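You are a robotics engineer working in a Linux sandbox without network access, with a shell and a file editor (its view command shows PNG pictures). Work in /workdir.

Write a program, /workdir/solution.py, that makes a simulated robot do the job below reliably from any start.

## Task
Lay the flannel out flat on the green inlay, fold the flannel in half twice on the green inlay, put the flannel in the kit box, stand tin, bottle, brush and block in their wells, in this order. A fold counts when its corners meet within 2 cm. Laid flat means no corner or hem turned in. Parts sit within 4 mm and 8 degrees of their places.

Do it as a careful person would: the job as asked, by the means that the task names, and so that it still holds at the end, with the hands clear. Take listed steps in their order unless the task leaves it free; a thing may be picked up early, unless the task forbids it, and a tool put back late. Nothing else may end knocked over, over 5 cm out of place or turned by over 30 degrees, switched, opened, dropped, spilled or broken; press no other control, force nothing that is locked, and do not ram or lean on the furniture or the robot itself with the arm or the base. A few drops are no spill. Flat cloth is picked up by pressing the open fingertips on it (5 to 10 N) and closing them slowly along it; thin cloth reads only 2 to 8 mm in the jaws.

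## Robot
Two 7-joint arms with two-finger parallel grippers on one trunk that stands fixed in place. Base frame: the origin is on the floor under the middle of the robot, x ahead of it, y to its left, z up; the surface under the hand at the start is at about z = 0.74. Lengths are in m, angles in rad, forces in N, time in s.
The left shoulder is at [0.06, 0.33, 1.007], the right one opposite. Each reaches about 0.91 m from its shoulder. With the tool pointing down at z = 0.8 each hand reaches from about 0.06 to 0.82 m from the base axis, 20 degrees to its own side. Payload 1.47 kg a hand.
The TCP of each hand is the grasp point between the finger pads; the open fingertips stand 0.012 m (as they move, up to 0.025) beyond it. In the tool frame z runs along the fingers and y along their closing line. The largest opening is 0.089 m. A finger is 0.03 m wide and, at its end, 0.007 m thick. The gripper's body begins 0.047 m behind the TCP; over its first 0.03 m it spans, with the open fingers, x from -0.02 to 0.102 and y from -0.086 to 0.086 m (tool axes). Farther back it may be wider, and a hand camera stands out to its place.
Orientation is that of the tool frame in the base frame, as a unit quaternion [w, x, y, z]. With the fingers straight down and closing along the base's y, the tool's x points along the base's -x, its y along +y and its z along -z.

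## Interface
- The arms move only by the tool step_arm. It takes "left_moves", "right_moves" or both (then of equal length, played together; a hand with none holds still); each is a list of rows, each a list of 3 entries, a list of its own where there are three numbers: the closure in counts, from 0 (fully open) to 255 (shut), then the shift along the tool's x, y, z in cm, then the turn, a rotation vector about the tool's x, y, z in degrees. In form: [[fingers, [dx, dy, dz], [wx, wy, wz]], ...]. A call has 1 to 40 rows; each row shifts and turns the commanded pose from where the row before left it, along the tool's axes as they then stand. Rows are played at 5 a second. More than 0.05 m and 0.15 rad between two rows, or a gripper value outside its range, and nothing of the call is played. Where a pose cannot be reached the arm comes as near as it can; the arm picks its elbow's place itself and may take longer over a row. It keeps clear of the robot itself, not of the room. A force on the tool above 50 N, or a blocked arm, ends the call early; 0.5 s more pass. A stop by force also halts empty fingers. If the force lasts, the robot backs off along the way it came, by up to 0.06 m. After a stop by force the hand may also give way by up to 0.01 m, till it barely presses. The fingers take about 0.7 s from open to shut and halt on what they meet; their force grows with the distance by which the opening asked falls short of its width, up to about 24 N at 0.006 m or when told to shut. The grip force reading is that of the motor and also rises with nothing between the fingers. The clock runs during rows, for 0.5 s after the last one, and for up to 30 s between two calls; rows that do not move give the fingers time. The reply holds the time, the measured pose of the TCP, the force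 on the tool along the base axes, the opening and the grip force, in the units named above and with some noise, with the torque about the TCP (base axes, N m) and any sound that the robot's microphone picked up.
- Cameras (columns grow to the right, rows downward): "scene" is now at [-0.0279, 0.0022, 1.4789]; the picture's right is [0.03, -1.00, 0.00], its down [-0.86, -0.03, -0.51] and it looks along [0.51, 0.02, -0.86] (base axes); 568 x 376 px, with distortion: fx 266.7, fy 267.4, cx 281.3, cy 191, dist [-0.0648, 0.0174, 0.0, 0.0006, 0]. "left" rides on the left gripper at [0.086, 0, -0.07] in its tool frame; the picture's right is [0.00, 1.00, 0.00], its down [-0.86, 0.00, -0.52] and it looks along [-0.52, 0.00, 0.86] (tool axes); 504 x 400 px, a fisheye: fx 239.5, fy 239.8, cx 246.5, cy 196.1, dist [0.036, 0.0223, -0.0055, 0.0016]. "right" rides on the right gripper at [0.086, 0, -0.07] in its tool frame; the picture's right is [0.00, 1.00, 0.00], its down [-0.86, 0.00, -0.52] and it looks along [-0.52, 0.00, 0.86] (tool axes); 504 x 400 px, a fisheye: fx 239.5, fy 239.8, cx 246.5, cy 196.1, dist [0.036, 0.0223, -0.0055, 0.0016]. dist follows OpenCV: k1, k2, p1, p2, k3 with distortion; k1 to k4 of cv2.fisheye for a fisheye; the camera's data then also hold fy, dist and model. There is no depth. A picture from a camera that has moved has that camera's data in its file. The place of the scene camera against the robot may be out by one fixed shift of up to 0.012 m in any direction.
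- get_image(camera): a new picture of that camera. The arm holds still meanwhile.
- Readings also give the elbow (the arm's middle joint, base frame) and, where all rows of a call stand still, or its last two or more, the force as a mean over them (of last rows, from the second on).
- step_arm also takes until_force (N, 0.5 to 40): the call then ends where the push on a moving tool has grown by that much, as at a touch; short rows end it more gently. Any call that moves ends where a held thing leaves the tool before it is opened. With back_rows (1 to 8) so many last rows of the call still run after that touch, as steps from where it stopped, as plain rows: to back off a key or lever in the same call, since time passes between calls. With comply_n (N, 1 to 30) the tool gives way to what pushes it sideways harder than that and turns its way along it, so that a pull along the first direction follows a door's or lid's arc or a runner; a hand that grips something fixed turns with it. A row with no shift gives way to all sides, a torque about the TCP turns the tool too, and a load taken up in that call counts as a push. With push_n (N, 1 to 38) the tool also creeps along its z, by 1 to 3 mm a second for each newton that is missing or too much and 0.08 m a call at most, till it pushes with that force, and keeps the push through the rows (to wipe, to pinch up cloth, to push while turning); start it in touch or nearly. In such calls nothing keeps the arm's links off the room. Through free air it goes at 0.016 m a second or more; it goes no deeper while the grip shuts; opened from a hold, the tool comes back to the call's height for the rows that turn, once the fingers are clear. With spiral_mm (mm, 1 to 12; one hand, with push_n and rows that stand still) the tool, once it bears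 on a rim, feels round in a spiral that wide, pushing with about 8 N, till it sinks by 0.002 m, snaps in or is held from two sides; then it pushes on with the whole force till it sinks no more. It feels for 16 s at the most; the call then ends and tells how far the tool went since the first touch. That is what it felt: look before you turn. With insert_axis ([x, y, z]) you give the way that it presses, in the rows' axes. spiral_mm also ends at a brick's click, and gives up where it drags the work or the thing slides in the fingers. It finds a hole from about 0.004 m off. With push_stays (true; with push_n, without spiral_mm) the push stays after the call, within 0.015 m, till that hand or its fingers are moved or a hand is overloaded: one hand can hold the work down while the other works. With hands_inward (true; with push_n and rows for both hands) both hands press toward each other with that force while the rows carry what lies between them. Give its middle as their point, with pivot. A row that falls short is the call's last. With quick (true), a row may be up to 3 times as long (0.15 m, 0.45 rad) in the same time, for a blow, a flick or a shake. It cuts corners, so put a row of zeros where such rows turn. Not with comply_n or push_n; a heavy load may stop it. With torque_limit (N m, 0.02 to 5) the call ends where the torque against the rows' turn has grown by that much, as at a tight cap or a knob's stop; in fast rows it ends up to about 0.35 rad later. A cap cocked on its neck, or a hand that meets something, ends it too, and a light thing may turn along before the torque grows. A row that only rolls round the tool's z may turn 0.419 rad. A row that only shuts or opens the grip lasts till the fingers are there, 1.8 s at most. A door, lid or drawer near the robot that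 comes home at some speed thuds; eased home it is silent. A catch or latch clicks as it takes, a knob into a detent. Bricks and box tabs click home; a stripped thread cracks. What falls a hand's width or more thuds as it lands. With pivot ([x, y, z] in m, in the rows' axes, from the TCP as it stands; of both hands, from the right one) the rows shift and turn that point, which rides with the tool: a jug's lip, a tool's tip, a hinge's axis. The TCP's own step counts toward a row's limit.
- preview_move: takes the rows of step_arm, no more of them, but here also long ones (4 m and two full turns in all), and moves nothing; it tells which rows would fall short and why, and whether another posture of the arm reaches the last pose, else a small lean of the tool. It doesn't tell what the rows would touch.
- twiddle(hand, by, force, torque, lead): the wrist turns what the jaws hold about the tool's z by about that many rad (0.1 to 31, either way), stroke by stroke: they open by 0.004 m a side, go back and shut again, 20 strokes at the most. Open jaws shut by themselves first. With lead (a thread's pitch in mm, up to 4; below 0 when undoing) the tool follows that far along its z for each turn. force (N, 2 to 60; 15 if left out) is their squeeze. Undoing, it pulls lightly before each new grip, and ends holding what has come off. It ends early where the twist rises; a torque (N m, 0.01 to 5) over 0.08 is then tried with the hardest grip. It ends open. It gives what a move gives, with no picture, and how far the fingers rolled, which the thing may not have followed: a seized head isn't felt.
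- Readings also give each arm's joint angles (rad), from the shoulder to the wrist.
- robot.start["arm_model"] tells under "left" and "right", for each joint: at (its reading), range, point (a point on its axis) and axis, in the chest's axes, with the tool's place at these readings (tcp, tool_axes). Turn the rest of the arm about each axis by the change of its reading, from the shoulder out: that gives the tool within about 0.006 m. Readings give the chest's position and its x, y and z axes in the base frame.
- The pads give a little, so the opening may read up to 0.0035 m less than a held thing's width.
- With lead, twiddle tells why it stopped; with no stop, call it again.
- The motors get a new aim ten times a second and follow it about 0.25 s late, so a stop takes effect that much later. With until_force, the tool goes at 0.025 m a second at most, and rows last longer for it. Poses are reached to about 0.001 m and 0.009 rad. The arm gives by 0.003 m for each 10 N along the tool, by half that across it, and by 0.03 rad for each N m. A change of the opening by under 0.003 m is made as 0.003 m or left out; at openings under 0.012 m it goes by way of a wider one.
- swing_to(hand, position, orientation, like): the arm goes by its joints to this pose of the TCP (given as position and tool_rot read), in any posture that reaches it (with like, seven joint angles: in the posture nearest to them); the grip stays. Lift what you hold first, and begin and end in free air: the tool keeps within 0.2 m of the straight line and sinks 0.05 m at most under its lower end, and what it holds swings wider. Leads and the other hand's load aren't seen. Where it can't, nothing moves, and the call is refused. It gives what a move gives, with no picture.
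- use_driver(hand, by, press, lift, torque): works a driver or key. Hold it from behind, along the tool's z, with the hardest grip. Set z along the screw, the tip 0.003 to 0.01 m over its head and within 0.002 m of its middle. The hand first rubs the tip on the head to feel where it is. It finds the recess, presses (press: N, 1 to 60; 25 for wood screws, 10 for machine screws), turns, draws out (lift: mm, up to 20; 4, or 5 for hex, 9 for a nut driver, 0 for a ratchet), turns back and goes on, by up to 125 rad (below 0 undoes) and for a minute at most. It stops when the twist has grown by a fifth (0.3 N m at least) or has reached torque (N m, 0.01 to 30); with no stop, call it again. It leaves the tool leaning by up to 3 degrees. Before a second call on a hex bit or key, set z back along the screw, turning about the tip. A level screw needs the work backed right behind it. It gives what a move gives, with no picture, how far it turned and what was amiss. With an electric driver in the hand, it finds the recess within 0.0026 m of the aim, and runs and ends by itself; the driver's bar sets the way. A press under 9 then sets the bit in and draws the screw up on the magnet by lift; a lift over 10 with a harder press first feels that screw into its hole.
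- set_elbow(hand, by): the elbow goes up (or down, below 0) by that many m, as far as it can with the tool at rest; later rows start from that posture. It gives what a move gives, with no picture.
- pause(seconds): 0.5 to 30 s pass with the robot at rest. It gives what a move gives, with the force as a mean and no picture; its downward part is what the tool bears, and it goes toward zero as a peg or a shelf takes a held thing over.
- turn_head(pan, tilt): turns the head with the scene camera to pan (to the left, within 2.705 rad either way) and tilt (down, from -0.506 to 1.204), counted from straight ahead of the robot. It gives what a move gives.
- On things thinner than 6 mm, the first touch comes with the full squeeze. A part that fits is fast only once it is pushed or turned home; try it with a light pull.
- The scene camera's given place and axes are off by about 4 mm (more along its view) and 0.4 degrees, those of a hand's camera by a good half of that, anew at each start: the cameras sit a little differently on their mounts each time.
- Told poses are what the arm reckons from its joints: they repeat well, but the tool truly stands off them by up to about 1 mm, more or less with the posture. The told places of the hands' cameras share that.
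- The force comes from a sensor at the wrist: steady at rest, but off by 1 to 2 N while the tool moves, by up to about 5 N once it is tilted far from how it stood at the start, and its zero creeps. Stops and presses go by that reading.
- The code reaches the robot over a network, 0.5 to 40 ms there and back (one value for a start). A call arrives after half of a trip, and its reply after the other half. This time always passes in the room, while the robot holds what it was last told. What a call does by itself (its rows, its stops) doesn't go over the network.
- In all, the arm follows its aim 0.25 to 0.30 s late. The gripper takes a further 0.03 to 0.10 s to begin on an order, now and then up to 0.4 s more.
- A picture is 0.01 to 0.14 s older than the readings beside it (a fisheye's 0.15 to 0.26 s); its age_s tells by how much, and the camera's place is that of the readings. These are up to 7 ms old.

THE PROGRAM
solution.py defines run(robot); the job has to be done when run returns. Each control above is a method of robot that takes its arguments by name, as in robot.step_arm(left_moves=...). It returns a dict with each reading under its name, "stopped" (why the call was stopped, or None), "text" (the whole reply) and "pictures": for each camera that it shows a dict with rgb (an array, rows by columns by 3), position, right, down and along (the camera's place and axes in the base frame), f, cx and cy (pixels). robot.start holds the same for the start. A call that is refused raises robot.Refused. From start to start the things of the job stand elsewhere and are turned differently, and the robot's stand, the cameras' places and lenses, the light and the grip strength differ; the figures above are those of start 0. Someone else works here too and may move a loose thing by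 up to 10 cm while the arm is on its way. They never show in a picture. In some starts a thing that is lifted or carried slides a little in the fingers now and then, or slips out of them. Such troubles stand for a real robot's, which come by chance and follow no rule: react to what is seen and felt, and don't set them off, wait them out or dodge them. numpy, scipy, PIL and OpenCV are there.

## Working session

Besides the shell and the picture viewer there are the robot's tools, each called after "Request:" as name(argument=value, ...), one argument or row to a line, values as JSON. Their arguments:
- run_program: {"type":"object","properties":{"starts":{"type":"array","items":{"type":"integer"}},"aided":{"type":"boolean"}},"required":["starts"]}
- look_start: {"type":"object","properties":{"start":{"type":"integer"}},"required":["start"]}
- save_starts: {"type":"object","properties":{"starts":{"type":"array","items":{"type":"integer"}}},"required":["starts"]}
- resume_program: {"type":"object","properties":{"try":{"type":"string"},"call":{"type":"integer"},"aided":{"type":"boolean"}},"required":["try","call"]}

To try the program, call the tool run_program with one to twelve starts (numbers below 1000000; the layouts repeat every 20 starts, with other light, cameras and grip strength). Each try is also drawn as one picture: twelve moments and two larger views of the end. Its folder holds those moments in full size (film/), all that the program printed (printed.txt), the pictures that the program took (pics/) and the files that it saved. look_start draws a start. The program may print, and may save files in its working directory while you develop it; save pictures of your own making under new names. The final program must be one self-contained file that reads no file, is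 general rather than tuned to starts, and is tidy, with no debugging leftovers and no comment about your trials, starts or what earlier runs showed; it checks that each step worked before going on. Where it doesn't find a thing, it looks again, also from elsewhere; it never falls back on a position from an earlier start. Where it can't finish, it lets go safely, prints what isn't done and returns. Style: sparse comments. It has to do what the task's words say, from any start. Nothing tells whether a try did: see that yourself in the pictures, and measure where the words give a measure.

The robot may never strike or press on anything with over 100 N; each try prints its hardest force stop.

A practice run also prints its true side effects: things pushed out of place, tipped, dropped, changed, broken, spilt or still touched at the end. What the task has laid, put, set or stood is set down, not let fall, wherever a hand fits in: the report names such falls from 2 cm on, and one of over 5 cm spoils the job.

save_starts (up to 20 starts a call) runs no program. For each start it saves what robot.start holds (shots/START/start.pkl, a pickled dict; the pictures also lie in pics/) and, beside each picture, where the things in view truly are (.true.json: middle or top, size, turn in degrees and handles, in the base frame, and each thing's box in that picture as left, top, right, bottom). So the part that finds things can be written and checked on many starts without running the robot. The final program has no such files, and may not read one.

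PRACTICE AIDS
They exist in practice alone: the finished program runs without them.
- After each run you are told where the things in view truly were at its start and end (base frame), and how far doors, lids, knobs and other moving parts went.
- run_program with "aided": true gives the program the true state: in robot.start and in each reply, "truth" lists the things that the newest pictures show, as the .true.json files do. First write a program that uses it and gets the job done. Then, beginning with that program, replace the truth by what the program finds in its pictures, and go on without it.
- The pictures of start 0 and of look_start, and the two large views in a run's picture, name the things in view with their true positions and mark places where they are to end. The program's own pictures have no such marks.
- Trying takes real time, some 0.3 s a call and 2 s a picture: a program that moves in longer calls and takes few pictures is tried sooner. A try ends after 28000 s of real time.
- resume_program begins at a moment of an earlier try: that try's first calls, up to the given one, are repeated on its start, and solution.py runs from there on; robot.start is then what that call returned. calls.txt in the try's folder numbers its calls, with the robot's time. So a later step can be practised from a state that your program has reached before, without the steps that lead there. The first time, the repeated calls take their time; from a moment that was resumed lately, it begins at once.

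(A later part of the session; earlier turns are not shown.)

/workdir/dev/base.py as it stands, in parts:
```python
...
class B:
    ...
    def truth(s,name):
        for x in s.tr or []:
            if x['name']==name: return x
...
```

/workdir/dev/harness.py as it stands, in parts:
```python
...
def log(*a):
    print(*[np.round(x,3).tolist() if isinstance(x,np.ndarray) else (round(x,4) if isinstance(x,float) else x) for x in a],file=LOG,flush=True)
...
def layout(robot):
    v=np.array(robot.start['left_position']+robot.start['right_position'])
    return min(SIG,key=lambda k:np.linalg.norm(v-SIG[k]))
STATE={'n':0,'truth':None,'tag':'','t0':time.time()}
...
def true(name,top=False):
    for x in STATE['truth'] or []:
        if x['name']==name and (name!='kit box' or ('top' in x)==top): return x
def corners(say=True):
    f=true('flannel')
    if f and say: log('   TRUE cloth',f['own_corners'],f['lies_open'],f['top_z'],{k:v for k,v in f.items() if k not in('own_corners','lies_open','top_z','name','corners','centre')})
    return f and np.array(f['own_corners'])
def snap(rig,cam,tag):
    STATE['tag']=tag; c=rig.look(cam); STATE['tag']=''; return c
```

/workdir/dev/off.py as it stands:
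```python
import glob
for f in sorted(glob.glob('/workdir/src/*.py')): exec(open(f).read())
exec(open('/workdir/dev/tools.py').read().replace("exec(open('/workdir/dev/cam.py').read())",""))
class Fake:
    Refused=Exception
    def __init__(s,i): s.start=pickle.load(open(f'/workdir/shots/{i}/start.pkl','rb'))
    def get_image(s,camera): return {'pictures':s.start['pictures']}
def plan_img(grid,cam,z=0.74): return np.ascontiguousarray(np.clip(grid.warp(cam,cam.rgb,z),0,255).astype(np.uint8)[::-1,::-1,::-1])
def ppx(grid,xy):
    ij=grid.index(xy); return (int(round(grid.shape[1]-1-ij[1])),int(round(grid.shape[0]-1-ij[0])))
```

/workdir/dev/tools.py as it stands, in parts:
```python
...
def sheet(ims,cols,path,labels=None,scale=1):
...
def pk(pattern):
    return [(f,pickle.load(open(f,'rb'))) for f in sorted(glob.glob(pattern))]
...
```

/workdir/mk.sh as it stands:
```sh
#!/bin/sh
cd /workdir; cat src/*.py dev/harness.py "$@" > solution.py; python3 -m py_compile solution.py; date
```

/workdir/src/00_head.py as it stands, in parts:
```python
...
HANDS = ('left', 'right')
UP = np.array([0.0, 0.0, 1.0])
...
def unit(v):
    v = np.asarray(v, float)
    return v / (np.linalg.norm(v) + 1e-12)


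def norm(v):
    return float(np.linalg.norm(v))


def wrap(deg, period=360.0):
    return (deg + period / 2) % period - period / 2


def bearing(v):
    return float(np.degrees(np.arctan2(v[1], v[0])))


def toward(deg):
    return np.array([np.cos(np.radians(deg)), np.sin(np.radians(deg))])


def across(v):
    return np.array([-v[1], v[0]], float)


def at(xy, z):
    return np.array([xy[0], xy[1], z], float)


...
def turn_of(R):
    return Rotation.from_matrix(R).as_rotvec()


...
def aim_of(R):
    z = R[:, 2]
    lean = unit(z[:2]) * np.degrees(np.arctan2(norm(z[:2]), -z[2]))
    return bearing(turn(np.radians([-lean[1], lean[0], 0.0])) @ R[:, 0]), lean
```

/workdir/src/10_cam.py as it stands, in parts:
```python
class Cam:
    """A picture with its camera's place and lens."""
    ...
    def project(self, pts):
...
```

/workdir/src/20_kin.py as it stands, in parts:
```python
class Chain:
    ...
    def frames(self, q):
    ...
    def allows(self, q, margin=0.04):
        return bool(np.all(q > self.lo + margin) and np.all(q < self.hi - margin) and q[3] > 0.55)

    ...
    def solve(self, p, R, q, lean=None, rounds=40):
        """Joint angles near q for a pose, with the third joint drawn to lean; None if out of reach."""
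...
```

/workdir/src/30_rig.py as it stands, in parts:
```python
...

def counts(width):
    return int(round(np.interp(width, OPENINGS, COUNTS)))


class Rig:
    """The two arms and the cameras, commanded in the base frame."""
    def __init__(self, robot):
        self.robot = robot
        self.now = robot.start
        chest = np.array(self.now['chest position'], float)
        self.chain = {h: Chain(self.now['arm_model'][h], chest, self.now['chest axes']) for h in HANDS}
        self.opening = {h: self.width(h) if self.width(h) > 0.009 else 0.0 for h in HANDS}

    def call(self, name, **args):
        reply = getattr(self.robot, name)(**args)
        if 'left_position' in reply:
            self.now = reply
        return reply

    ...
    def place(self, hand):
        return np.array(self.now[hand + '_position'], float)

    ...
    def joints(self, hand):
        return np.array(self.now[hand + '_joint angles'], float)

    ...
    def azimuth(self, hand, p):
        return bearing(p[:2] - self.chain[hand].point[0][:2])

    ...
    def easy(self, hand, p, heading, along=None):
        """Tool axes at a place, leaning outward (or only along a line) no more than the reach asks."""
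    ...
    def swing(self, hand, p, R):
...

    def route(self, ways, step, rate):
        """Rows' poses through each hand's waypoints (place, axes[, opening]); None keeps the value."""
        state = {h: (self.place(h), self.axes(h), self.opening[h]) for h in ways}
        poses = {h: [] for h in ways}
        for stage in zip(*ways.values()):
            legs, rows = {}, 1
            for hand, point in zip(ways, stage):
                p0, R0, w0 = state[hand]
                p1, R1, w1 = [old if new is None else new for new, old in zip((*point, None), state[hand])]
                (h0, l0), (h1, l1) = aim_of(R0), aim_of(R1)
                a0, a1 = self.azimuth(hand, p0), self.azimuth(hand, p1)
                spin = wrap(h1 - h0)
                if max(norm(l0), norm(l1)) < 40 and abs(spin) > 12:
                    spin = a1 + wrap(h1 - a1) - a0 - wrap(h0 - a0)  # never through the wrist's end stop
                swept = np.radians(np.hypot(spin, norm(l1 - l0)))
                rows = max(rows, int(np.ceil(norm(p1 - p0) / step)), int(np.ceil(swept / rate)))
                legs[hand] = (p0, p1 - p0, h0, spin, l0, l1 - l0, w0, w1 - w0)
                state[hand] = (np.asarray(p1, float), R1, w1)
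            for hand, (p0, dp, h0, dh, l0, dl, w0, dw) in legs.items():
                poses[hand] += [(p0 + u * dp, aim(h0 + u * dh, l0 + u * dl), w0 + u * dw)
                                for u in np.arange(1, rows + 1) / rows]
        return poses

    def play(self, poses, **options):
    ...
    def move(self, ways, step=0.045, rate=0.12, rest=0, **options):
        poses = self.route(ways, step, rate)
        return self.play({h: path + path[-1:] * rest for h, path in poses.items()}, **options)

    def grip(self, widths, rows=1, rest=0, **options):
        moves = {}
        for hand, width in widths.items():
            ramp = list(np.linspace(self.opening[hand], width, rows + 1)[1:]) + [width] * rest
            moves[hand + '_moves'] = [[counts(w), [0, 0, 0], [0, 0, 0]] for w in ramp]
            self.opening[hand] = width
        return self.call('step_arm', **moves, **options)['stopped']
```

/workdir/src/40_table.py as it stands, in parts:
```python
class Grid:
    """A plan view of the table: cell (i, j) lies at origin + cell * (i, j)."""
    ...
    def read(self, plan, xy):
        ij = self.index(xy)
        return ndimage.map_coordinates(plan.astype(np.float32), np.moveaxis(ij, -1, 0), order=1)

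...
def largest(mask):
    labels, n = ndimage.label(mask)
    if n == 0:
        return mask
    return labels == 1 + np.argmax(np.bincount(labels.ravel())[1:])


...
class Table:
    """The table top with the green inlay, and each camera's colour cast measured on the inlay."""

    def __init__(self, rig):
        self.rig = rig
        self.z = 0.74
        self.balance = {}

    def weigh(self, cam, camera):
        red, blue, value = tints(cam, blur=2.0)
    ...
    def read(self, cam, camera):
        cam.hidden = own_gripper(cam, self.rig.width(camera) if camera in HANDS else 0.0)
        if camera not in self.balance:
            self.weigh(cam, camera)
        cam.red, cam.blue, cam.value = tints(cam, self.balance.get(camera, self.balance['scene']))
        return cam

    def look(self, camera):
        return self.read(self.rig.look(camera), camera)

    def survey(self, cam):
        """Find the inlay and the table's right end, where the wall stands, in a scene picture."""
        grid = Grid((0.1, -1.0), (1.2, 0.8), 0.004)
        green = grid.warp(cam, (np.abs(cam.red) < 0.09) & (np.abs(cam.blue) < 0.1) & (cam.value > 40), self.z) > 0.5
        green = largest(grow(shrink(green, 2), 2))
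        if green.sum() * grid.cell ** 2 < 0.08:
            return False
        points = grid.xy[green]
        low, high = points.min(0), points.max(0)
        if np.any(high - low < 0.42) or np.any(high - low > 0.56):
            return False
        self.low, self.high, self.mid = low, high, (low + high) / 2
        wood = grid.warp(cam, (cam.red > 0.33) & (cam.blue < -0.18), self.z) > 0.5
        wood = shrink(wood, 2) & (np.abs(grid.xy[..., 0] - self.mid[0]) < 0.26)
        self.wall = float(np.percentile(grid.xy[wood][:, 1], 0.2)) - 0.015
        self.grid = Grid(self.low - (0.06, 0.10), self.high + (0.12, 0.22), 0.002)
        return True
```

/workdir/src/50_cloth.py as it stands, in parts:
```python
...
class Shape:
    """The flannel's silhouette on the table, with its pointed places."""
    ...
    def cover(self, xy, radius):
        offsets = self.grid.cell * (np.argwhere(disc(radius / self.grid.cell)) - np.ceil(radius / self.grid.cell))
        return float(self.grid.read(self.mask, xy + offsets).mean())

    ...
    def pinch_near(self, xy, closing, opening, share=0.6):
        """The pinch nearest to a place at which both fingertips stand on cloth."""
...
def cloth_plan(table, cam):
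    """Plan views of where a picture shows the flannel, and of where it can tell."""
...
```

View /tmp/a.png

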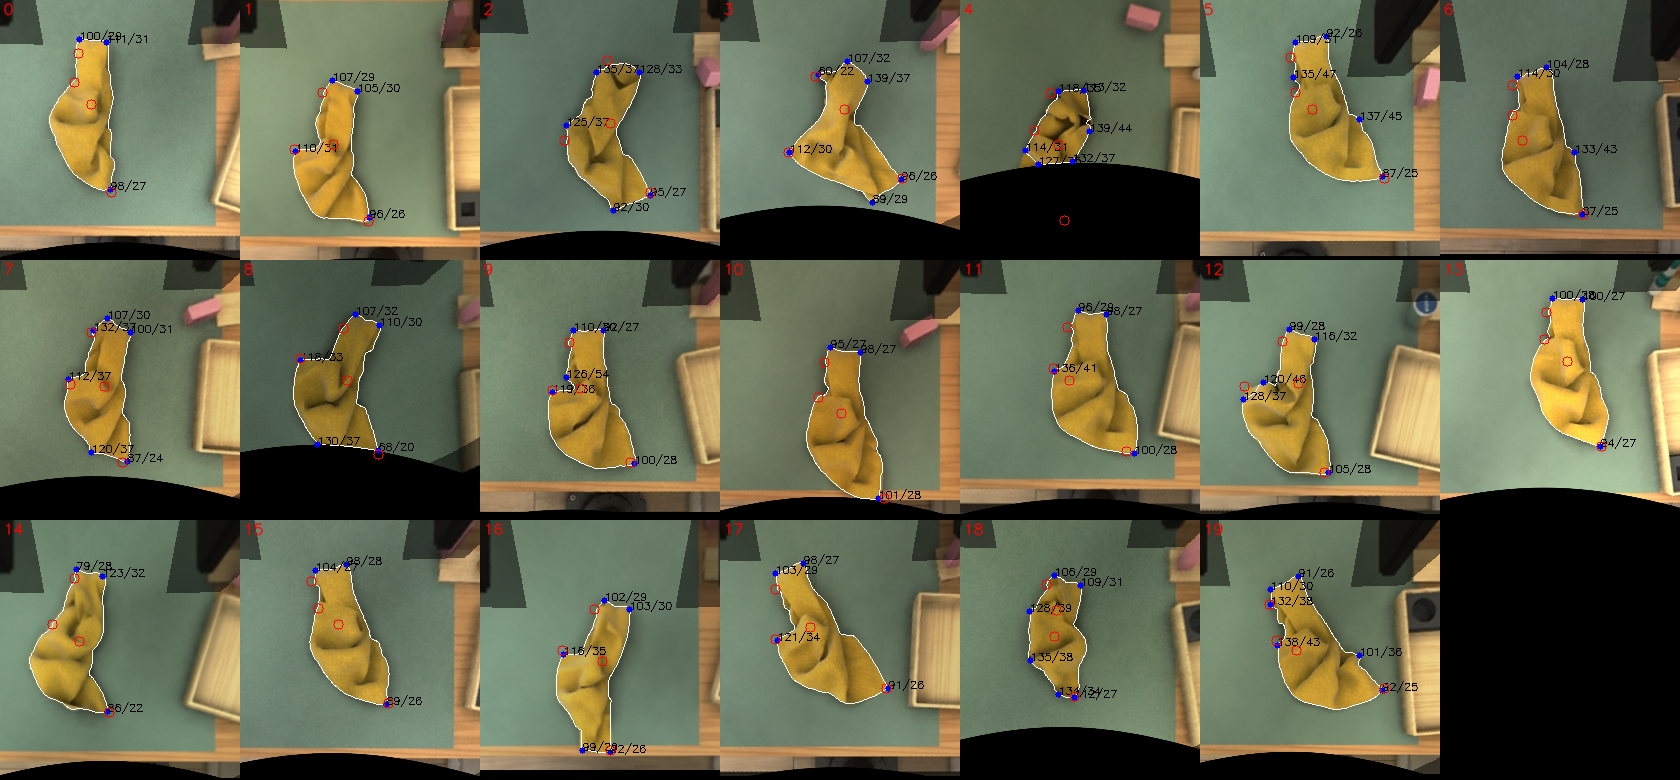

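```bash
cd /workdir; cat > /tmp/t.py <<'EOF'
exec(open('dev/off.py').read())
ims=[]
for f,h,ax in (('runs/005_start2/p011_taut.pkl','right',0),('runs/004_start0/p024_hang.pkl','left',0),('runs/004_start0/p015_hang.pkl','left',1),('runs/002_start0/f.pkl','right',1)):
    d=pickle.load(open(f,'rb'))
    if 'pic' not in d:
        s=pickle.load(open('shots/12/start.pkl','rb')); d={'pic':s['pictures']['scene'],'last':s}; h='left'
    c=Cam(d['pic']); w,x,y,z=d['last'][h+'_tool_rot']; R=Rotation.from_quat([x,y,z,w]).as_matrix(); p=np.array(d['last'][h+'_position'])
    Z,X=np.meshgrid(np.arange(-0.36,0.05,0.001),np.arange(-0.16,0.16,0.001),indexing='ij')
    uv=c.project(p+X[...,None]*R[:,ax]+Z[...,None]*R[:,2]).astype(np.float32)
    im=cv2.remap(c.rgb,uv[...,0],uv[...,1],cv2.INTER_CUBIC)[...,::-1].copy()
    for k in range(10,410,50): im[k,::3]=(0,0,255)
    for k in range(10,320,50): im[::3,k]=(0,0,255)
    ims.append(im)
sheet(ims,4,'/tmp/a.png',scale=1.2)
EOF
python3 /tmp/t.py
```

```text
(no output)
```

View /tmp/a.png

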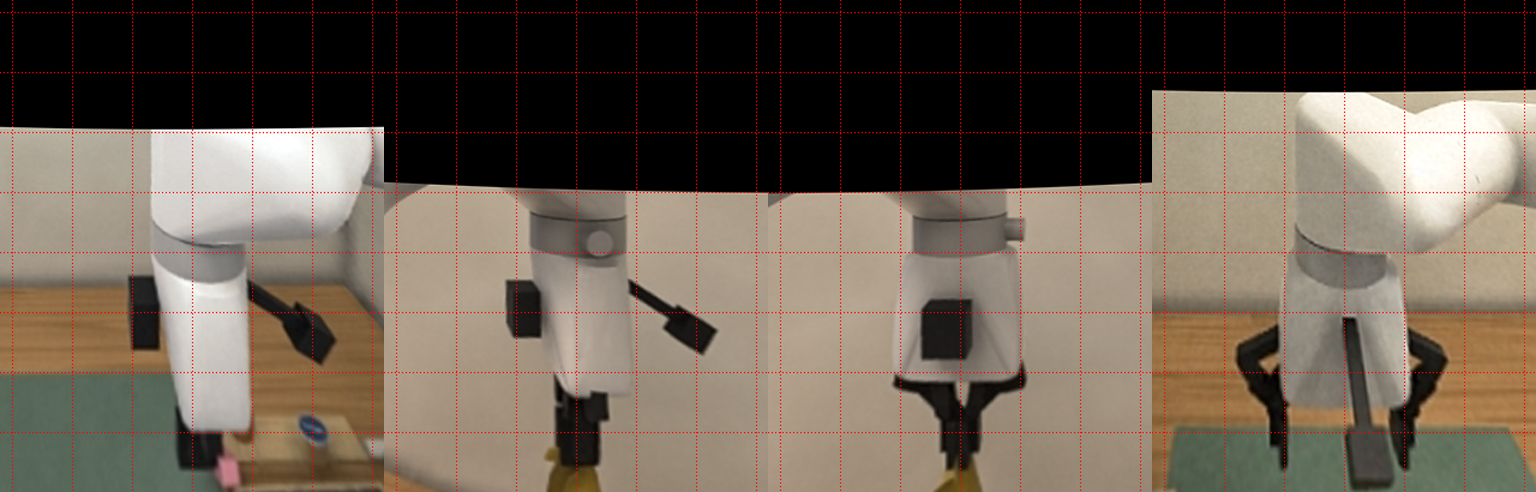

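```bash
cd /workdir; python3 - <<'EOF'
s=open('/workdir/src/30_rig.py').read()
s=s.replace("def counts(width):",'''# Balls that wrap a gripper and its camera: x, y, z in the tool's axes, and radius.
HAND_BALLS = np.array([
    [0, 0.01, 0.005, 0.02], [0, -0.01, 0.005, 0.02], [0, 0.03, -0.055, 0.027], [0, -0.03, -0.055, 0.027],
    [0, 0.018, -0.1, 0.037], [0, -0.018, -0.1, 0.037], [0, 0, -0.16, 0.048], [0, 0, -0.205, 0.045],
    [0, 0, -0.25, 0.045], [-0.04, 0, -0.1, 0.026], [0.097, 0, -0.085, 0.023], [0.06, 0, -0.11, 0.016]])


def counts(width):''')
s=s.replace("        self.opening = {h","        self.wall = -np.inf\n        self.opening = {h")
s=s.replace("    def route(self, ways, step, rate):","""    def balls(self, hand, q, opening):
        tcp, R, points, axes = self.chain[hand].frames(q)
        local = HAND_BALLS[:, :3].copy()
        local[:4, 1] += np.sign(local[:4, 1]) * opening * np.array([0.45, 0.45, 0.35, 0.35])
        elbow, wrist = points[3], points[5]
        bend = wrist + axes[4] * (axes[4] @ (elbow - wrist))
        limb = [wrist, 0.7 * wrist + 0.3 * bend, 0.35 * wrist + 0.65 * bend, bend, elbow]
        return np.vstack([tcp + local @ R.T, limb]), np.r_[HAND_BALLS[:, 3], 0.075, 0.06, 0.06, 0.07, 0.11]

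    def room(self, q, opening):
        \"\"\"The least gap between the two arms, or from an arm to the wall.\"\"\"
        (a, ra), (b, rb) = (self.balls(h, q[h], opening[h]) for h in HANDS)
        between = np.min(np.linalg.norm(a[:, None] - b, axis=-1) - ra[:, None] - rb)
        return min(between, np.min(b[:, 1] - rb) - self.wall)

    def rehearse(self, poses, q=None):
        \"\"\"Follow poses in thought as the arm would; gives the least gap (-1 if it can't) and the last joints.\"\"\"
        q = dict(q or {h: self.joints(h) for h in HANDS})
        opening, gap = dict(self.opening), np.inf
        for stage in zip(*poses.values()):
            for hand, (p, R, width) in zip(poses, stage):
                q[hand], opening[hand] = self.chain[hand].solve(p, R, q[hand], rounds=10), width
                if q[hand] is None or not self.chain[hand].allows(q[hand]):
                    return -1.0, None
            gap = min(gap, self.room(q, opening))
        return gap, q

    def route(self, ways, step=0.045, rate=0.12, start=None):""")
s=s.replace("state = {h: (self.place(h), self.axes(h), self.opening[h]) for h in ways}","state = dict(start or {h: (self.place(h), self.axes(h), self.opening[h]) for h in ways})")
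s=s.replace("    def grip(self","""    def fly(self, ways):
        \"\"\"Free moves of empty hands: along the waypoints if the arms can, else by the joints to the last one.\"\"\"
        poses = self.route(ways, 0.09, 0.26)
        gap, q = self.rehearse(poses)
        if gap > 0.004 and all(abs(q[h][2]) < 0.7 for h in ways):
            self.play({h: path + path[-1:] for h, path in poses.items()}, quick=True)
        if not self.arrived(poses):
            for hand in list(ways) * 2:
                if not self.arrived({hand: poses[hand]}):
                    self.swing(hand, *poses[hand][-1][:2])
            widths = {h: path[-1][2] for h, path in poses.items() if counts(path[-1][2]) != counts(self.opening[h])}
            if widths:
                self.grip(widths)
        return self.arrived(poses)

    def arrived(self, poses, slack=0.012):
        return all(norm(self.place(h) - path[-1][0]) < slack and norm(turn_of(self.axes(h).T @ path[-1][1])) < 0.06
                   for h, path in poses.items())

    def grip(self""")
open('/workdir/src/30_rig.py','w').write(s)
s=open('/workdir/src/40_table.py').read()
s=s.replace("self.wall = float(","self.rig.wall = float(").replace("0.2)) - 0.015","0.2)) - 0.02")
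open('/workdir/src/40_table.py','w').write(s)
EOF
cat > dev/e5.py <<'EOF'
def run(robot):
    STATE['truth']=robot.start['truth']; L=layout(robot); rig=Rig(robot); t=Table(rig)
    t.survey(t.read(Cam(robot.start['pictures']['scene']),'scene')); G=t.mid; T=t.z
    W,SH,NR=[(0.03,0.6,2),(0.04,0.6,3),(0.03,0.9,0),(0.03,0.9,3)][L%4]; log('variant',W,SH,NR)
    def parkway(h):
        p=at([G[0]-0.06,G[1]+(0.27 if h=='left' else -0.27)],T+0.24); return (p,rig.easy(h,p,90))
    def overview(h,xy,tag):
        p=at(xy+[0,0.03],T+0.35); o='right' if h=='left' else 'left'
        ways={h:[(p,rig.easy(h,p,90),0.03)]}
        if rig.opening[o]>0: ways[o]=[parkway(o)]
        rig.fly(ways); STATE['tag']=tag; cam=t.look(h); corners()
        return Shape(t.grid,cloth_plan(t,cam)[0])
    def refine(shape,h,tip):
        STATE['tag']='close'; m,known=cloth_plan(t,t.look(h))
        near=known&(np.linalg.norm(t.grid.xy-tip,axis=-1)<0.09)
        s=Shape(t.grid,largest(np.where(near,m,shape.mask)))
        c=min(s.tips(),key=lambda c:norm(c[0]-tip))
        return s,(c[0] if norm(c[0]-tip)<0.03 else tip)
    def pinch(shape,spots):
        "spots: hand -> (tip, heading)"
        R={h:rig.easy(h,at(p,T+0.03),hd,toward(hd)) for h,(p,hd) in spots.items()}
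        ok=rig.fly({h:[(at(p,T+0.11),R[h],W)] for h,(p,hd) in spots.items()})
        if not ok: log('NOT THERE'); return False
        P={}
        for h,(p,hd) in spots.items():
            shape,p=refine(shape,h,p); P[h]=shape.pinch_near(p,across(toward(hd)),W,SH)
            C=corners(False); k=np.argmin(np.linalg.norm(C[:,:2]-p,axis=1)); log('   tip',h,p,'corner',k,norm(C[k,:2]-p),'inset',norm(P[h]-p),'lean',aim_of(R[h])[1])
        todo=list(spots)
        for attempt in range(3):
            tipz=lambda h: at(P[h],T+0.004)-TIP*R[h][:,2]+UP*0.015*abs(R[h][2,0])
            rig.move({h:[(tipz(h)+UP*0.03,R[h],W),(tipz(h),None)] for h in todo},step=0.03)
            rows=[W,W]+list(np.linspace(W,0.014,NR+1)[1:])+[0,0]
            rig.call('step_arm',push_n=7,**{h+'_moves':[[counts(w),[0,0,0],[0,0,0]] for w in rows] for h in todo})
            for h in todo: rig.opening[h]=0.0
            rig.move({h:[(rig.place(h)+UP*0.015,None)] for h in todo})
            log('   PINCH',attempt,{h:rig.width(h) for h in todo})
            todo=[h for h in todo if rig.width(h)<0.0012]
            if not todo: return True
            for h in todo: P[h]=P[h]+0.008*unit(shape.mid-P[h])
        return False
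    def release(hands,d):
        rig.move({h:[(None,None,0.025),(rig.place(h)+at(d*0.02,0.02),None),(rig.place(h)+at(d*0.03,0.1),None)] for h in hands})
    def stretch_lay(span):
        x0,y=G[0]-0.21,G[1]+0.0
        e=bearing(rig.place('left')-rig.place('right')); hd={h:90+wrap(aim_of(rig.axes(h))[0]-e) for h in HANDS}; sg={'left':1,'right':-1}
        def way(x,s,z): return {h:(p,rig.easy(h,p,hd[h])) for h in HANDS for p in [at([x,y+sg[h]*s/2],T+z)]}
        def along(L): return {h:[w[h] for w in L] for h in HANDS}
        s=max(0.17,span-0.02)
        ways=along([{h:(rig.place(h)+UP*0.12,None) for h in HANDS},way(x0,s,0.39)])
        log('   gap',rig.rehearse(rig.route(ways))[0])
        if rig.move(ways,step=0.04): return False
        why=rig.move(along([way(x0,0.45,0.39)]),step=0.02,until_force=2.0); corners(); snap(rig,'scene','taut')
        if why and 'left the tool' in why: return False
        s=norm(rig.place('left')-rig.place('right'))-0.008; log('   span',span,s)
        rig.move(along([way(x0-0.02,s,0.33),way(x0+0.10,s,0.20),way(x0+0.23,s,0.08),way(x0+0.34,s,0.032)]),step=0.035)
        return True
    shape=overview('left',G,'start')
    for n in range(2):
        tips=shape.tips()
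        tip,inw,ang=min(tips,key=lambda c:shape.cover(c[0],0.05)+0.05*sum(0<norm(c[0]-o[0])<0.07 for o in tips)) if n==0 else max(tips,key=lambda c:norm(c[0]-A))
        az=rig.azimuth('left',tip); hd=bearing(-inw); flip=0
        if abs(wrap(hd-az))>160: hd+=180; flip=180
        if not pinch(shape,{'left':(tip,hd)}): return
        a=G+[-0.17,-0.16]; d=toward(58); hd=58+flip
        pts=[at(a,T+0.47),at(a+d*0.40,T+0.07),at(a+d*0.47,T+0.036)]
        rig.move({'left':[(rig.place('left')+UP*0.15,None)]+[(p,rig.easy('left',p,hd)) for p in pts]},step=0.04)
        A=rig.place('left')[:2]
        p=at(A-d*0.31+[0,-0.05],T+0.27); rig.fly({'right':[(p,rig.easy('right',p,-60),0.03)]})
        STATE['tag']='cone'; shape=Shape(t.grid,cloth_plan(t,t.look('right'))[0]); corners()
        rs=[norm(c[0]-A) for c in shape.tips(150)]; log('   radii',np.array(rs))
        if max(rs)>0.36: break
        release(['left'],d); shape=overview('left',G,'again')
    c=min(shape.tips(150),key=lambda c:abs(norm(c[0]-A)-0.285)*2+shape.cover(c[0],0.04))
    e=bearing(A-c[0])
    if not pinch(shape,{'right':(c[0],e)}): return
    span=norm(rig.place('left')-rig.place('right'))
    for n in range(3):
        stretch_lay(span); release(HANDS,toward(0))
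        shape=overview('left',G+[-0.03,0],'laid%d'%n)
        if n==2 or true('flannel')['lies_open']>0.97: break
        tips=[c for c in shape.tips(125)]
        def cost(a,b):
            m=(a[0]+b[0])/2
            return abs(norm(a[0]-b[0])-SIDE)*3+m[0]*1.5+abs(a[2]-90)/200+abs(b[2]-90)/200+(norm(a[0]-b[0])<0.19)
        a,b=min([(a,b) for a in tips for b in tips if a[0][1]>b[0][1]],key=lambda ab:cost(*ab))
        e=bearing(a[0]-b[0]); log('   pair',a[0],b[0],norm(a[0]-b[0]))
        hl=e if abs(wrap(e-rig.azimuth('left',a[0])))<160 else e+180
        if not pinch(shape,{'left':(a[0],hl),'right':(b[0],e)}): return
        span=norm(rig.place('left')-rig.place('right'))
EOF
./mk.sh dev/e5.py
cat >> dev/off.py <<'EOF'
def plans(pattern,cols,G=None,scale=1,path='/tmp/a.png',tags=None):
    "ortho views of saved pictures with true corners"
    ims=[];lb=[]
    for run in sorted(glob.glob(pattern),key=lambda s:int(s.split('start')[-1])):
        n=int(run.split('start')[-1]); g=np.array(truth(n%20)['green inlay']['top'][:2]); grid=Grid(g-[0.27,0.27],g+[0.25,0.29],0.002); row=[]
        for f,d in pk(run+'/p*.pkl'):
            tag=f.split('_')[-1][:-4]
            if tags and not any(tag.startswith(x) for x in tags): continue
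            c=Cam(d['pic']); im=plan_img(grid,c)
            if tag=='taut': im=cv2.resize(c.rgb[:,60:460,::-1],grid.shape[::-1])
            else:
              for x in d['truth'] or []:
                if x['name']=='flannel':
                    for k,p in enumerate(x['own_corners']): cv2.circle(im,ppx(grid,p),4,(0,0,255),1); cv2.putText(im,str(k),np.add(ppx(grid,p),4),0,0.4,(255,0,0))
            row.append((im,f.split('start')[1][:-4] if tag!='start' else str(n)))
        row=row[:cols]; row+=[(np.zeros((9,9,3),np.uint8),'')]*(cols-len(row))
        ims+=[r[0] for r in row]; lb+=[r[1] for r in row]
    return ims,lb
EOF
```

```text
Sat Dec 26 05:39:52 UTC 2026
```

Request:
run_program(
  starts=[0,1,2,3,4,5,6,7,8,9],
  aided=true,
)

```text
start 0: the program ran to its end; ended at 108 s after 49 calls; force stops 1, the hardest at 60 N; side effects: none; picture: runs/006_start0/film.png
truly, at the start (base frame, m): flannel middle [0.469, 0.105, 0.756], its own corners [[0.581, 0.131, 0.741], [0.478, 0.104, 0.74], [0.302, 0.063, 0.741], [0.522, 0.137, 0.749]], 26% lying open; green inlay top [0.47, 0.1, 0.74], turned -90.0 degrees; kit box top [0.343, -0.265, 0.746], turned -109.0 degrees; kit box middle [0.374, -0.276, 0.755], turned -109.0 degrees; polish tin middle [0.623, -0.325, 0.763], turned 105.0 degrees; cleaner bottle middle [0.623, -0.41, 0.751], turned -173.0 degrees; round brush middle [0.633, -0.209, 0.773], turned 112.0 degrees; buffing block middle [0.606, -0.16, 0.776], turned -126.0 degrees; small goods board middle [0.614, -0.243, 0.743], turned -82.0 degrees
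truly, at the end (base frame, m): flannel middle [0.333, 0.067, 0.754], its own corners [[0.232, 0.169, 0.761], [0.234, 0.133, 0.741], [0.435, 0.047, 0.756], [0.384, 0.002, 0.783]], 25% lying open; green inlay top [0.47, 0.1, 0.74], turned -90.0 degrees; kit box top [0.343, -0.265, 0.746], turned -109.0 degrees; kit box middle [0.374, -0.276, 0.755], turned -109.0 degrees; polish tin middle [0.623, -0.325, 0.763], turned 105.0 degrees; cleaner bottle middle [0.623, -0.41, 0.751], turned -173.0 degrees; round brush middle [0.633, -0.209, 0.773], turned 112.0 degrees; buffing block middle [0.606, -0.16, 0.776], turned -126.0 degrees; small goods board middle [0.614, -0.243, 0.743], turned -82.0 degrees

start 1: the program ran to its end; ended at 146 s after 64 calls; force stops 0; side effects: none; picture: runs/006_start1/film.png
truly, at the start (base frame, m): flannel middle [0.405, 0.153, 0.754], its own corners [[0.519, 0.179, 0.741], [0.415, 0.157, 0.741], [0.26, 0.087, 0.741], [0.404, 0.235, 0.741]], 26% lying open; green inlay top [0.47, 0.15, 0.74], turned -90.0 degrees; kit box top [0.419, -0.174, 0.746], turned 92.0 degrees; kit box middle [0.386, -0.175, 0.755], turned 92.0 degrees; polish tin middle [0.634, -0.228, 0.763], turned 42.0 degrees; cleaner bottle middle [0.584, -0.308, 0.782], turned 58.0 degrees; round brush middle [0.615, -0.119, 0.773], turned -27.0 degrees; buffing block middle [0.632, -0.071, 0.776], turned 8.0 degrees; small goods board middle [0.606, -0.189, 0.743], turned -88.0 degrees
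truly, at the end (base frame, m): flannel middle [0.5, 0.155, 0.742], its own corners [[0.61, 0.313, 0.748], [0.353, 0.308, 0.748], [0.352, -0.002, 0.748], [0.605, 0.005, 0.749]], 88% lying open; green inlay top [0.47, 0.15, 0.74], turned -90.0 degrees; kit box top [0.434, -0.169, 0.746], turned 90.0 degrees; kit box middle [0.401, -0.169, 0.755], turned 90.0 degrees; polish tin middle [0.634, -0.228, 0.763], turned 42.0 degrees; cleaner bottle middle [0.584, -0.308, 0.782], turned 58.0 degrees; round brush middle [0.615, -0.119, 0.773], turned -27.0 degrees; buffing block middle [0.632, -0.071, 0.776], turned 8.0 degrees; small goods board middle [0.606, -0.189, 0.743], turned -88.0 degrees

start 2: the program ran to its end; ended at 138 s after 63 calls; force stops 0; side effects: none; picture: runs/006_start2/film.png
truly, at the start (base frame, m): flannel middle [0.479, -0.01, 0.754], its own corners [[0.618, -0.016, 0.742], [0.493, -0.021, 0.741], [0.353, -0.102, 0.741], [0.458, 0.07, 0.741]], 28% lying open; green inlay top [0.52, 0.05, 0.74], turned -90.0 degrees; kit box top [0.391, -0.314, 0.746], turned -89.0 degrees; kit box middle [0.424, -0.314, 0.755], turned -89.0 degrees; polish tin middle [0.621, -0.355, 0.763], turned -112.0 degrees; cleaner bottle middle [0.616, -0.471, 0.751], turned -3.0 degrees; round brush middle [0.646, -0.253, 0.773], turned -109.0 degrees; buffing block middle [0.586, -0.203, 0.767], turned 92.0 degrees; small goods board middle [0.64, -0.31, 0.743], turned -90.0 degrees
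truly, at the end (base frame, m): flannel middle [0.531, 0.041, 0.742], its own corners [[0.639, 0.202, 0.748], [0.38, 0.186, 0.744], [0.38, -0.121, 0.741], [0.638, -0.105, 0.746]], 89% lying open; green inlay top [0.52, 0.05, 0.74], turned -90.0 degrees; kit box top [0.391, -0.314, 0.746], turned -89.0 degrees; kit box middle [0.424, -0.314, 0.755], turned -89.0 degrees; polish tin middle [0.621, -0.355, 0.763], turned -112.0 degrees; cleaner bottle middle [0.616, -0.471, 0.751], turned -3.0 degrees; round brush middle [0.646, -0.253, 0.773], turned -109.0 degrees; buffing block middle [0.586, -0.203, 0.767], turned 92.0 degrees; small goods board middle [0.64, -0.31, 0.743], turned -90.0 degrees

start 3: the program ran to its end; ended at 141 s after 64 calls; force stops 0; side effects: none; picture: runs/006_start3/film.png
truly, at the start (base frame, m): flannel middle [0.432, 0.085, 0.758], its own corners [[0.535, 0.14, 0.748], [0.467, 0.081, 0.74], [0.329, -0.033, 0.741], [0.382, 0.193, 0.741]], 28% lying open; green inlay top [0.47, 0.15, 0.74], turned -90.0 degrees; kit box top [0.366, -0.334, 0.746], turned -25.0 degrees; kit box middle [0.38, -0.304, 0.755], turned -25.0 degrees; polish tin middle [0.608, -0.277, 0.763], turned -91.0 degrees; cleaner bottle middle [0.577, -0.347, 0.782], turned 173.0 degrees; round brush middle [0.608, -0.205, 0.773], turned -91.0 degrees; buffing block middle [0.597, -0.08, 0.77], turned -178.0 degrees; small goods board middle [0.608, -0.241, 0.743], turned -91.0 degrees
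truly, at the end (base frame, m): flannel middle [0.49, 0.122, 0.744], its own corners [[0.631, -0.024, 0.757], [0.616, 0.264, 0.741], [0.304, 0.249, 0.745], [0.422, -0.029, 0.741]], 74% lying open; green inlay top [0.47, 0.15, 0.74], turned -90.0 degrees; kit box top [0.366, -0.334, 0.746], turned -25.0 degrees; kit box middle [0.38, -0.304, 0.755], turned -25.0 degrees; polish tin middle [0.608, -0.277, 0.763], turned -91.0 degrees; cleaner bottle middle [0.577, -0.347, 0.782], turned 173.0 degrees; round brush middle [0.608, -0.205, 0.773], turned -91.0 degrees; buffing block middle [0.615, -0.082, 0.77], turned 177.0 degrees; small goods board middle [0.608, -0.241, 0.743], turned -91.0 degrees

start 4: the program ran to its end; ended at 124 s after 56 calls; force stops 0; side effects: none; picture: runs/006_start4/film.png
truly, at the start (base frame, m): flannel middle [0.395, 0.075, 0.756], its own corners [[0.509, 0.09, 0.752], [0.406, 0.073, 0.74], [0.253, 0.061, 0.741], [0.433, 0.121, 0.747]], 27% lying open; green inlay top [0.47, 0.1, 0.74], turned -90.0 degrees; kit box top [0.363, -0.247, 0.746], turned 176.0 degrees; kit box middle [0.361, -0.28, 0.755], turned 176.0 degrees; polish tin middle [0.542, -0.3, 0.76], turned -94.0 degrees; cleaner bottle middle [0.544, -0.203, 0.776], turned 0.0 degrees; round brush middle [0.667, -0.386, 0.757], turned -93.0 degrees; buffing block middle [0.65, -0.088, 0.752], turned 164.0 degrees; small goods board middle [0.59, -0.26, 0.743], turned -90.0 degrees
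truly, at the end (base frame, m): flannel middle [0.492, 0.074, 0.742], its own corners [[0.653, -0.065, 0.76], [0.393, -0.048, 0.741], [0.325, 0.214, 0.741], [0.604, 0.217, 0.766]], 92% lying open; green inlay top [0.47, 0.1, 0.74], turned -90.0 degrees; kit box top [0.363, -0.247, 0.746], turned 176.0 degrees; kit box middle [0.361, -0.28, 0.755], turned 176.0 degrees; polish tin middle [0.542, -0.3, 0.76], turned -94.0 degrees; cleaner bottle middle [0.544, -0.203, 0.776], turned 0.0 degrees; round brush middle [0.667, -0.386, 0.757], turned -93.0 degrees; buffing block middle [0.658, -0.089, 0.752], turned 159.0 degrees; small goods board middle [0.59, -0.26, 0.743], turned -90.0 degrees

start 5: the program ran to its end; ended at 160 s after 68 calls; force stops 0; side effects: none; picture: runs/006_start5/film.png
truly, at the start (base frame, m): flannel middle [0.578, -0.015, 0.757], its own corners [[0.679, 0.05, 0.741], [0.576, 0.007, 0.741], [0.438, -0.137, 0.741], [0.609, 0.041, 0.742]], 30% lying open; green inlay top [0.57, 0.05, 0.74], turned -90.0 degrees; kit box top [0.436, -0.372, 0.746], turned -89.0 degrees; kit box middle [0.469, -0.371, 0.755], turned -89.0 degrees; polish tin middle [0.704, -0.337, 0.763], turned 31.0 degrees; cleaner bottle middle [0.629, -0.424, 0.766], turned 43.0 degrees; round brush middle [0.716, -0.267, 0.773], turned 93.0 degrees; buffing block middle [0.612, -0.218, 0.752], turned -102.0 degrees; small goods board middle [0.696, -0.318, 0.743], turned -93.0 degrees
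truly, at the end (base frame, m): flannel middle [0.689, 0.028, 0.749], its own corners [[0.694, 0.226, 0.743], [0.575, 0.034, 0.748], [0.665, -0.061, 0.741], [0.7, -0.078, 0.741]], 33% lying open; green inlay top [0.57, 0.05, 0.74], turned -90.0 degrees; kit box top [0.436, -0.372, 0.746], turned -89.0 degrees; kit box middle [0.469, -0.371, 0.755], turned -89.0 degrees; polish tin middle [0.702, -0.341, 0.763], turned 31.0 degrees; cleaner bottle middle [0.629, -0.424, 0.766], turned 43.0 degrees; round brush middle [0.713, -0.271, 0.773], turned 94.0 degrees; buffing block middle [0.612, -0.218, 0.752], turned -102.0 degrees; small goods board middle [0.694, -0.321, 0.743], turned -92.0 degrees

start 6: the program ran to its end; ended at 132 s after 54 calls; force stops 0; side effects: none; picture: runs/006_start6/film.png
truly, at the start (base frame, m): flannel middle [0.563, 0.195, 0.757], its own corners [[0.664, 0.249, 0.741], [0.554, 0.23, 0.741], [0.406, 0.108, 0.741], [0.604, 0.249, 0.762]], 29% lying open; green inlay top [0.62, 0.2, 0.74], turned -90.0 degrees; kit box top [0.543, -0.209, 0.746], turned 5.0 degrees; kit box middle [0.54, -0.176, 0.755], turned 5.0 degrees; polish tin middle [0.721, -0.193, 0.763], turned -84.0 degrees; cleaner bottle middle [0.751, -0.273, 0.782], turned -163.0 degrees; round brush middle [0.74, -0.13, 0.773], turned 84.0 degrees; buffing block middle [0.731, -0.077, 0.776], turned -7.0 degrees; small goods board middle [0.717, -0.158, 0.743], turned -84.0 degrees
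truly, at the end (base frame, m): flannel middle [0.687, 0.235, 0.746], its own corners [[0.675, 0.356, 0.751], [0.769, 0.066, 0.747], [0.516, 0.12, 0.745], [0.69, 0.322, 0.741]], 58% lying open; green inlay top [0.62, 0.2, 0.74], turned -90.0 degrees; kit box top [0.543, -0.209, 0.746], turned 5.0 degrees; kit box middle [0.54, -0.176, 0.755], turned 5.0 degrees; polish tin middle [0.721, -0.193, 0.763], turned -84.0 degrees; cleaner bottle middle [0.751, -0.273, 0.782], turned -163.0 degrees; round brush middle [0.74, -0.13, 0.773], turned 84.0 degrees; buffing block middle [0.731, -0.077, 0.776], turned -7.0 degrees; small goods board middle [0.717, -0.158, 0.743], turned -84.0 degrees

start 7: the program ran to its end; ended at 113 s after 51 calls; force stops 1, the hardest at 50 N; side effects: none; picture: runs/006_start7/film.png
truly, at the start (base frame, m): flannel middle [0.433, 0.14, 0.756], its own corners [[0.543, 0.164, 0.741], [0.435, 0.138, 0.741], [0.283, 0.102, 0.741], [0.439, 0.207, 0.741]], 25% lying open; green inlay top [0.47, 0.15, 0.74], turned -90.0 degrees; kit box top [0.402, -0.146, 0.746], turned 175.0 degrees; kit box middle [0.4, -0.179, 0.755], turned 175.0 degrees; polish tin middle [0.594, -0.255, 0.763], turned -42.0 degrees; cleaner bottle middle [0.598, -0.379, 0.751], turned -172.0 degrees; round brush middle [0.594, -0.171, 0.773], turned -83.0 degrees; buffing block middle [0.576, -0.051, 0.752], turned 109.0 degrees; small goods board middle [0.598, -0.207, 0.743], turned -83.0 degrees
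truly, at the end (base frame, m): flannel middle [0.484, 0.155, 0.742], its own corners [[0.605, 0.006, 0.758], [0.575, 0.285, 0.746], [0.348, 0.327, 0.748], [0.324, 0.022, 0.744]], 85% lying open; green inlay top [0.47, 0.15, 0.74], turned -90.0 degrees; kit box top [0.402, -0.146, 0.746], turned 175.0 degrees; kit box middle [0.4, -0.179, 0.755], turned 175.0 degrees; polish tin middle [0.594, -0.255, 0.763], turned -42.0 degrees; cleaner bottle middle [0.598, -0.379, 0.751], turned -172.0 degrees; round brush middle [0.594, -0.171, 0.773], turned -83.0 degrees; buffing block middle [0.598, -0.05, 0.752], turned -13.0 degrees; small goods board middle [0.598, -0.207, 0.743], turned -83.0 degrees

start 8: the program ran to its end; ended at 111 s after 56 calls; force stops 0; side effects: none; picture: runs/006_start8/film.png
truly, at the start (base frame, m): flannel middle [0.505, 0.189, 0.755], its own corners [[0.61, 0.185, 0.741], [0.507, 0.177, 0.741], [0.357, 0.114, 0.741], [0.549, 0.271, 0.741]], 30% lying open; green inlay top [0.52, 0.2, 0.74], turned -90.0 degrees; kit box top [0.423, -0.146, 0.746], turned -177.0 degrees; kit box middle [0.425, -0.179, 0.755], turned -177.0 degrees; polish tin middle [0.626, -0.235, 0.763], turned 130.0 degrees; cleaner bottle middle [0.721, -0.258, 0.751], turned -88.0 degrees; round brush middle [0.633, -0.134, 0.773], turned -20.0 degrees; buffing block middle [0.63, -0.048, 0.776], turned 11.0 degrees; small goods board middle [0.644, -0.16, 0.743], turned -88.0 degrees
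truly, at the end (base frame, m): flannel middle [0.531, 0.196, 0.741], its own corners [[0.435, 0.031, 0.741], [0.417, 0.342, 0.741], [0.644, 0.364, 0.743], [0.648, 0.053, 0.752]], 83% lying open; green inlay top [0.52, 0.2, 0.74], turned -90.0 degrees; kit box top [0.423, -0.146, 0.746], turned -177.0 degrees; kit box middle [0.425, -0.179, 0.755], turned -177.0 degrees; polish tin middle [0.626, -0.235, 0.763], turned 130.0 degrees; cleaner bottle middle [0.721, -0.258, 0.751], turned -88.0 degrees; round brush middle [0.633, -0.134, 0.773], turned -20.0 degrees; buffing block middle [0.63, -0.048, 0.776], turned 11.0 degrees; small goods board middle [0.644, -0.16, 0.743], turned -88.0 degrees

start 9: the program ran to its end; ended at 156 s after 68 calls; force stops 0; side effects: none; picture: runs/006_start9/film.png
truly, at the start (base frame, m): flannel middle [0.455, 0.167, 0.756], its own corners [[0.557, 0.209, 0.741], [0.467, 0.186, 0.741], [0.318, 0.086, 0.741], [0.462, 0.243, 0.741]], 29% lying open; green inlay top [0.52, 0.2, 0.74], turned -90.0 degrees; kit box top [0.442, -0.126, 0.746], turned -167.0 degrees; kit box middle [0.449, -0.158, 0.755], turned -167.0 degrees; polish tin middle [0.657, -0.292, 0.762], turned 2.0 degrees; cleaner bottle middle [0.714, -0.059, 0.751], turned 91.0 degrees; round brush middle [0.669, -0.108, 0.773], turned -78.0 degrees; buffing block middle [0.64, -0.06, 0.776], turned -90.0 degrees; small goods board middle [0.64, -0.16, 0.743], turned -90.0 degrees
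truly, at the end (base frame, m): flannel middle [0.528, 0.18, 0.744], its own corners [[0.634, 0.328, 0.747], [0.625, 0.093, 0.742], [0.443, 0.028, 0.756], [0.378, 0.305, 0.748]], 68% lying open; green inlay top [0.52, 0.2, 0.74], turned -90.0 degrees; kit box top [0.442, -0.126, 0.746], turned -167.0 degrees; kit box middle [0.449, -0.158, 0.755], turned -167.0 degrees; polish tin middle [0.658, -0.296, 0.761], turned 3.0 degrees; cleaner bottle middle [0.714, -0.059, 0.751], turned 91.0 degrees; round brush middle [0.668, -0.109, 0.773], turned -78.0 degrees; buffing block middle [0.621, -0.074, 0.758], turned 100.0 degrees; small goods board middle [0.639, -0.161, 0.743], turned -90.0 degrees
```

```bash
cd /workdir; for s in 0 1 2 3 4 5 6 7 8 9; do echo == $s $(grep -E "variant|PINCH|NOT|REFUS|left the tool|span|tip" runs/006_start$s/log.txt | sed 's/tip \(.\)[a-z]* \[[^]]*\]/\1/; s/lean \[-\?0.0, -\?0.0\]//' | cut -c1-75 | tr -d "'{}" ); done; python3 -c "
exec(open('dev/off.py').read())
ims,lb=plans('runs/006_start*',7,tags=['cone','taut','laid'])
sheet(ims[:35],7,'/tmp/a.png',lb[:35],0.9); sheet(ims[35:],7,'/tmp/b.png',lb[35:],0.9)"
```

```text
== 0 variant 0.03 0.6 2 l corner 2 0.0033 inset 0.0261 PINCH 0 left: 0.0023 r corner 1 0.0293 inset 0.0189 PINCH 0 right: 0.002 span 0.3018 0.3325 l corner 2 0.0133 inset 0.0241 r corner 3 0.0007 inset 0.0198 PINCH 0 left: 0.0016, right: 0.0023 span 0.2447 0.2903 l corner 0 0.0041 inset 0.0197 r corner 3 0.0248 inset 0.0181 PINCH 0 left: 0.002, right: 0.0032 # 45 swing_to REFUSED it found no way there; nothing moved
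== 1 variant 0.04 0.6 3 l corner 2 0.0069 inset 0.0278 PINCH 0 left: 0.0024 l corner 0 0.0007 inset 0.0269 PINCH 0 left: 0.0024 r corner 3 0.1118 inset 0.0241 PINCH 0 right: 0.002 span 0.2946 0.3155 l corner 1 0.002 inset 0.022 r corner 2 0.0048 inset 0.0241 PINCH 0 left: 0.0095, right: 0.0 PINCH 1 right: 0.0027 span 0.2734 0.2825 l corner 0 0.003 inset 0.0241 r corner 3 0.0025 inset 0.0243 PINCH 0 left: 0.002, right: 0.002 span 0.2955 0.3023
== 2 variant 0.03 0.9 0 l corner 2 0.0068 inset 0.0544 PINCH 0 left: 0.0017 l corner 0 0.0024 inset 0.0447 PINCH 0 left: 0.0027 r corner 2 0.0076 inset 0.0394 PINCH 0 right: 0.0024 span 0.3402 0.3671 l corner 1 0.0025 inset 0.024 r corner 2 0.0066 inset 0.0224 PINCH 0 left: 0.0024, right: 0.002 span 0.2673 0.2728 l corner 0 0.0036 inset 0.0297 r corner 3 0.0059 inset 0.0233 PINCH 0 left: 0.0024, right: 0.002 span 0.2629 0.2722
== 3 variant 0.03 0.9 3 l corner 0 0.0097 inset 0.0539 PINCH 0 left: 0.0019 l corner 2 0.0028 inset 0.0305 PINCH 0 left: 0.0019 r corner 3 0.0731 inset 0.0439 PINCH 0 right: 0.0024 span 0.2388 0.2597 l corner 2 0.0054 inset 0.0412 r corner 0 0.0031 inset 0.0295 PINCH 0 left: 0.0019, right: 0.0011 PINCH 1 right: 0.0019 span 0.3589 0.3861 l corner 3 0.004 inset 0.0224 r corner 0 0.0069 inset 0.0564 PINCH 0 left: 0.0016, right: 0.0019 span 0.2302 0.2372
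== 4 variant 0.03 0.6 2 l corner 2 0.011 inset 0.0156 PINCH 0 left: 0.0025 r corner 1 0.0863 inset 0.0198 PINCH 0 right: 0.0019 span 0.2856 0.309 l corner 2 0.0083 inset 0.018 r corner 1 0.0024 inset 0.0172 PINCH 0 left: 0.0028, right: 0.0015 span 0.2772 0.2823 l corner 3 0.0036 inset 0.019 r corner 0 0.0027 inset 0.0201 PINCH 0 left: 0.0015, right: 0.0009 PINCH 1 right: 0.0019 span 0.2904 0.2941
== 5 variant 0.04 0.6 3 l corner 0 0.081 inset 0.0601 lean [2.77, -2.886] PINCH 0 left: 0.0016 l corner 2 0.0023 inset 0.017 PINCH 0 left: 0.0024 r corner 0 0.0059 inset 0.024 PINCH 0 right: 0.002 span 0.3254 0.4434 l corner 0 0.0934 inset 0.016 lean [15.839, 2.261] r corner 2 0.0285 inset 0.01 PINCH 0 left: 0.0024, right: 0.0028 span 0.235 0.239 l corner 0 0.0102 inset 0.0543 r corner 3 0.0023 inset 0.026 lean [-1.195, 7.91] PINCH 0 left: 0.0028, right: 0.0052 span 0.249 0.2479
== 6 variant 0.03 0.9 0 l corner 2 0.0042 inset 0.0326 PINCH 0 left: 0.0023 l corner 0 0.0025 inset 0.0281 PINCH 0 left: 0.0027 r corner 2 0.0053 inset 0.0677 PINCH 0 right: 0.0023 span 0.3041 0.3367 l corner 0 0.0171 inset 0.0261 r corner 1 0.0034 inset 0.0228 lean [2.924, 2.73] PINCH 0 left: 0.0016, right: 0.0023 span 0.2436 0.2953 NOT THERE
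== 7 variant 0.03 0.9 3 l corner 2 0.0082 inset 0.0333 PINCH 0 left: 0.0019 r corner 1 0.0552 inset 0.0226 PINCH 0 right: 0.003 span 0.2678 0.2758 l corner 2 0.0041 inset 0.0428 r corner 0 0.065 inset 0.0261 PINCH 0 left: 0.0019, right: 0.0019 span 0.3184 0.3535 l corner 3 0.0041 inset 0.024 r corner 0 0.007 inset 0.046 PINCH 0 left: 0.0019, right: 0.0015 span 0.234 0.2465
== 8 variant 0.03 0.6 2 l corner 2 0.0024 inset 0.0457 PINCH 0 left: 0.002 r corner 1 0.0693 inset 0.0113 PINCH 0 right: 0.002 span 0.2637 0.2754 l corner 1 0.004 inset 0.018 r corner 0 0.002 inset 0.0189 PINCH 0 left: 0.002, right: 0.0 PINCH 1 right: 0.002 span 0.2858 0.2851 l corner 2 0.0037 inset 0.0197 r corner 3 0.0053 inset 0.0184 PINCH 0 left: 0.0012, right: 0.002 span 0.2981 0.3127
== 9 variant 0.04 0.6 3 l corner 2 0.015 inset 0.0484 PINCH 0 left: 0.002 l corner 0 0.0046 inset 0.07 PINCH 0 left: 0.004 r corner 2 0.0037 inset 0.0335 PINCH 0 right: 0.0023 span 0.3313 0.4423 l corner 1 0.0667 inset 0.0209 r corner 2 0.008 inset 0.0484 PINCH 0 left: 0.002, right: 0.0029 span 0.2477 0.2531 l corner 0 0.0027 inset 0.024 r corner 1 0.0405 inset 0.0233 PINCH 0 left: 0.002, right: 0.0023 span 0.2209 0.2442
```

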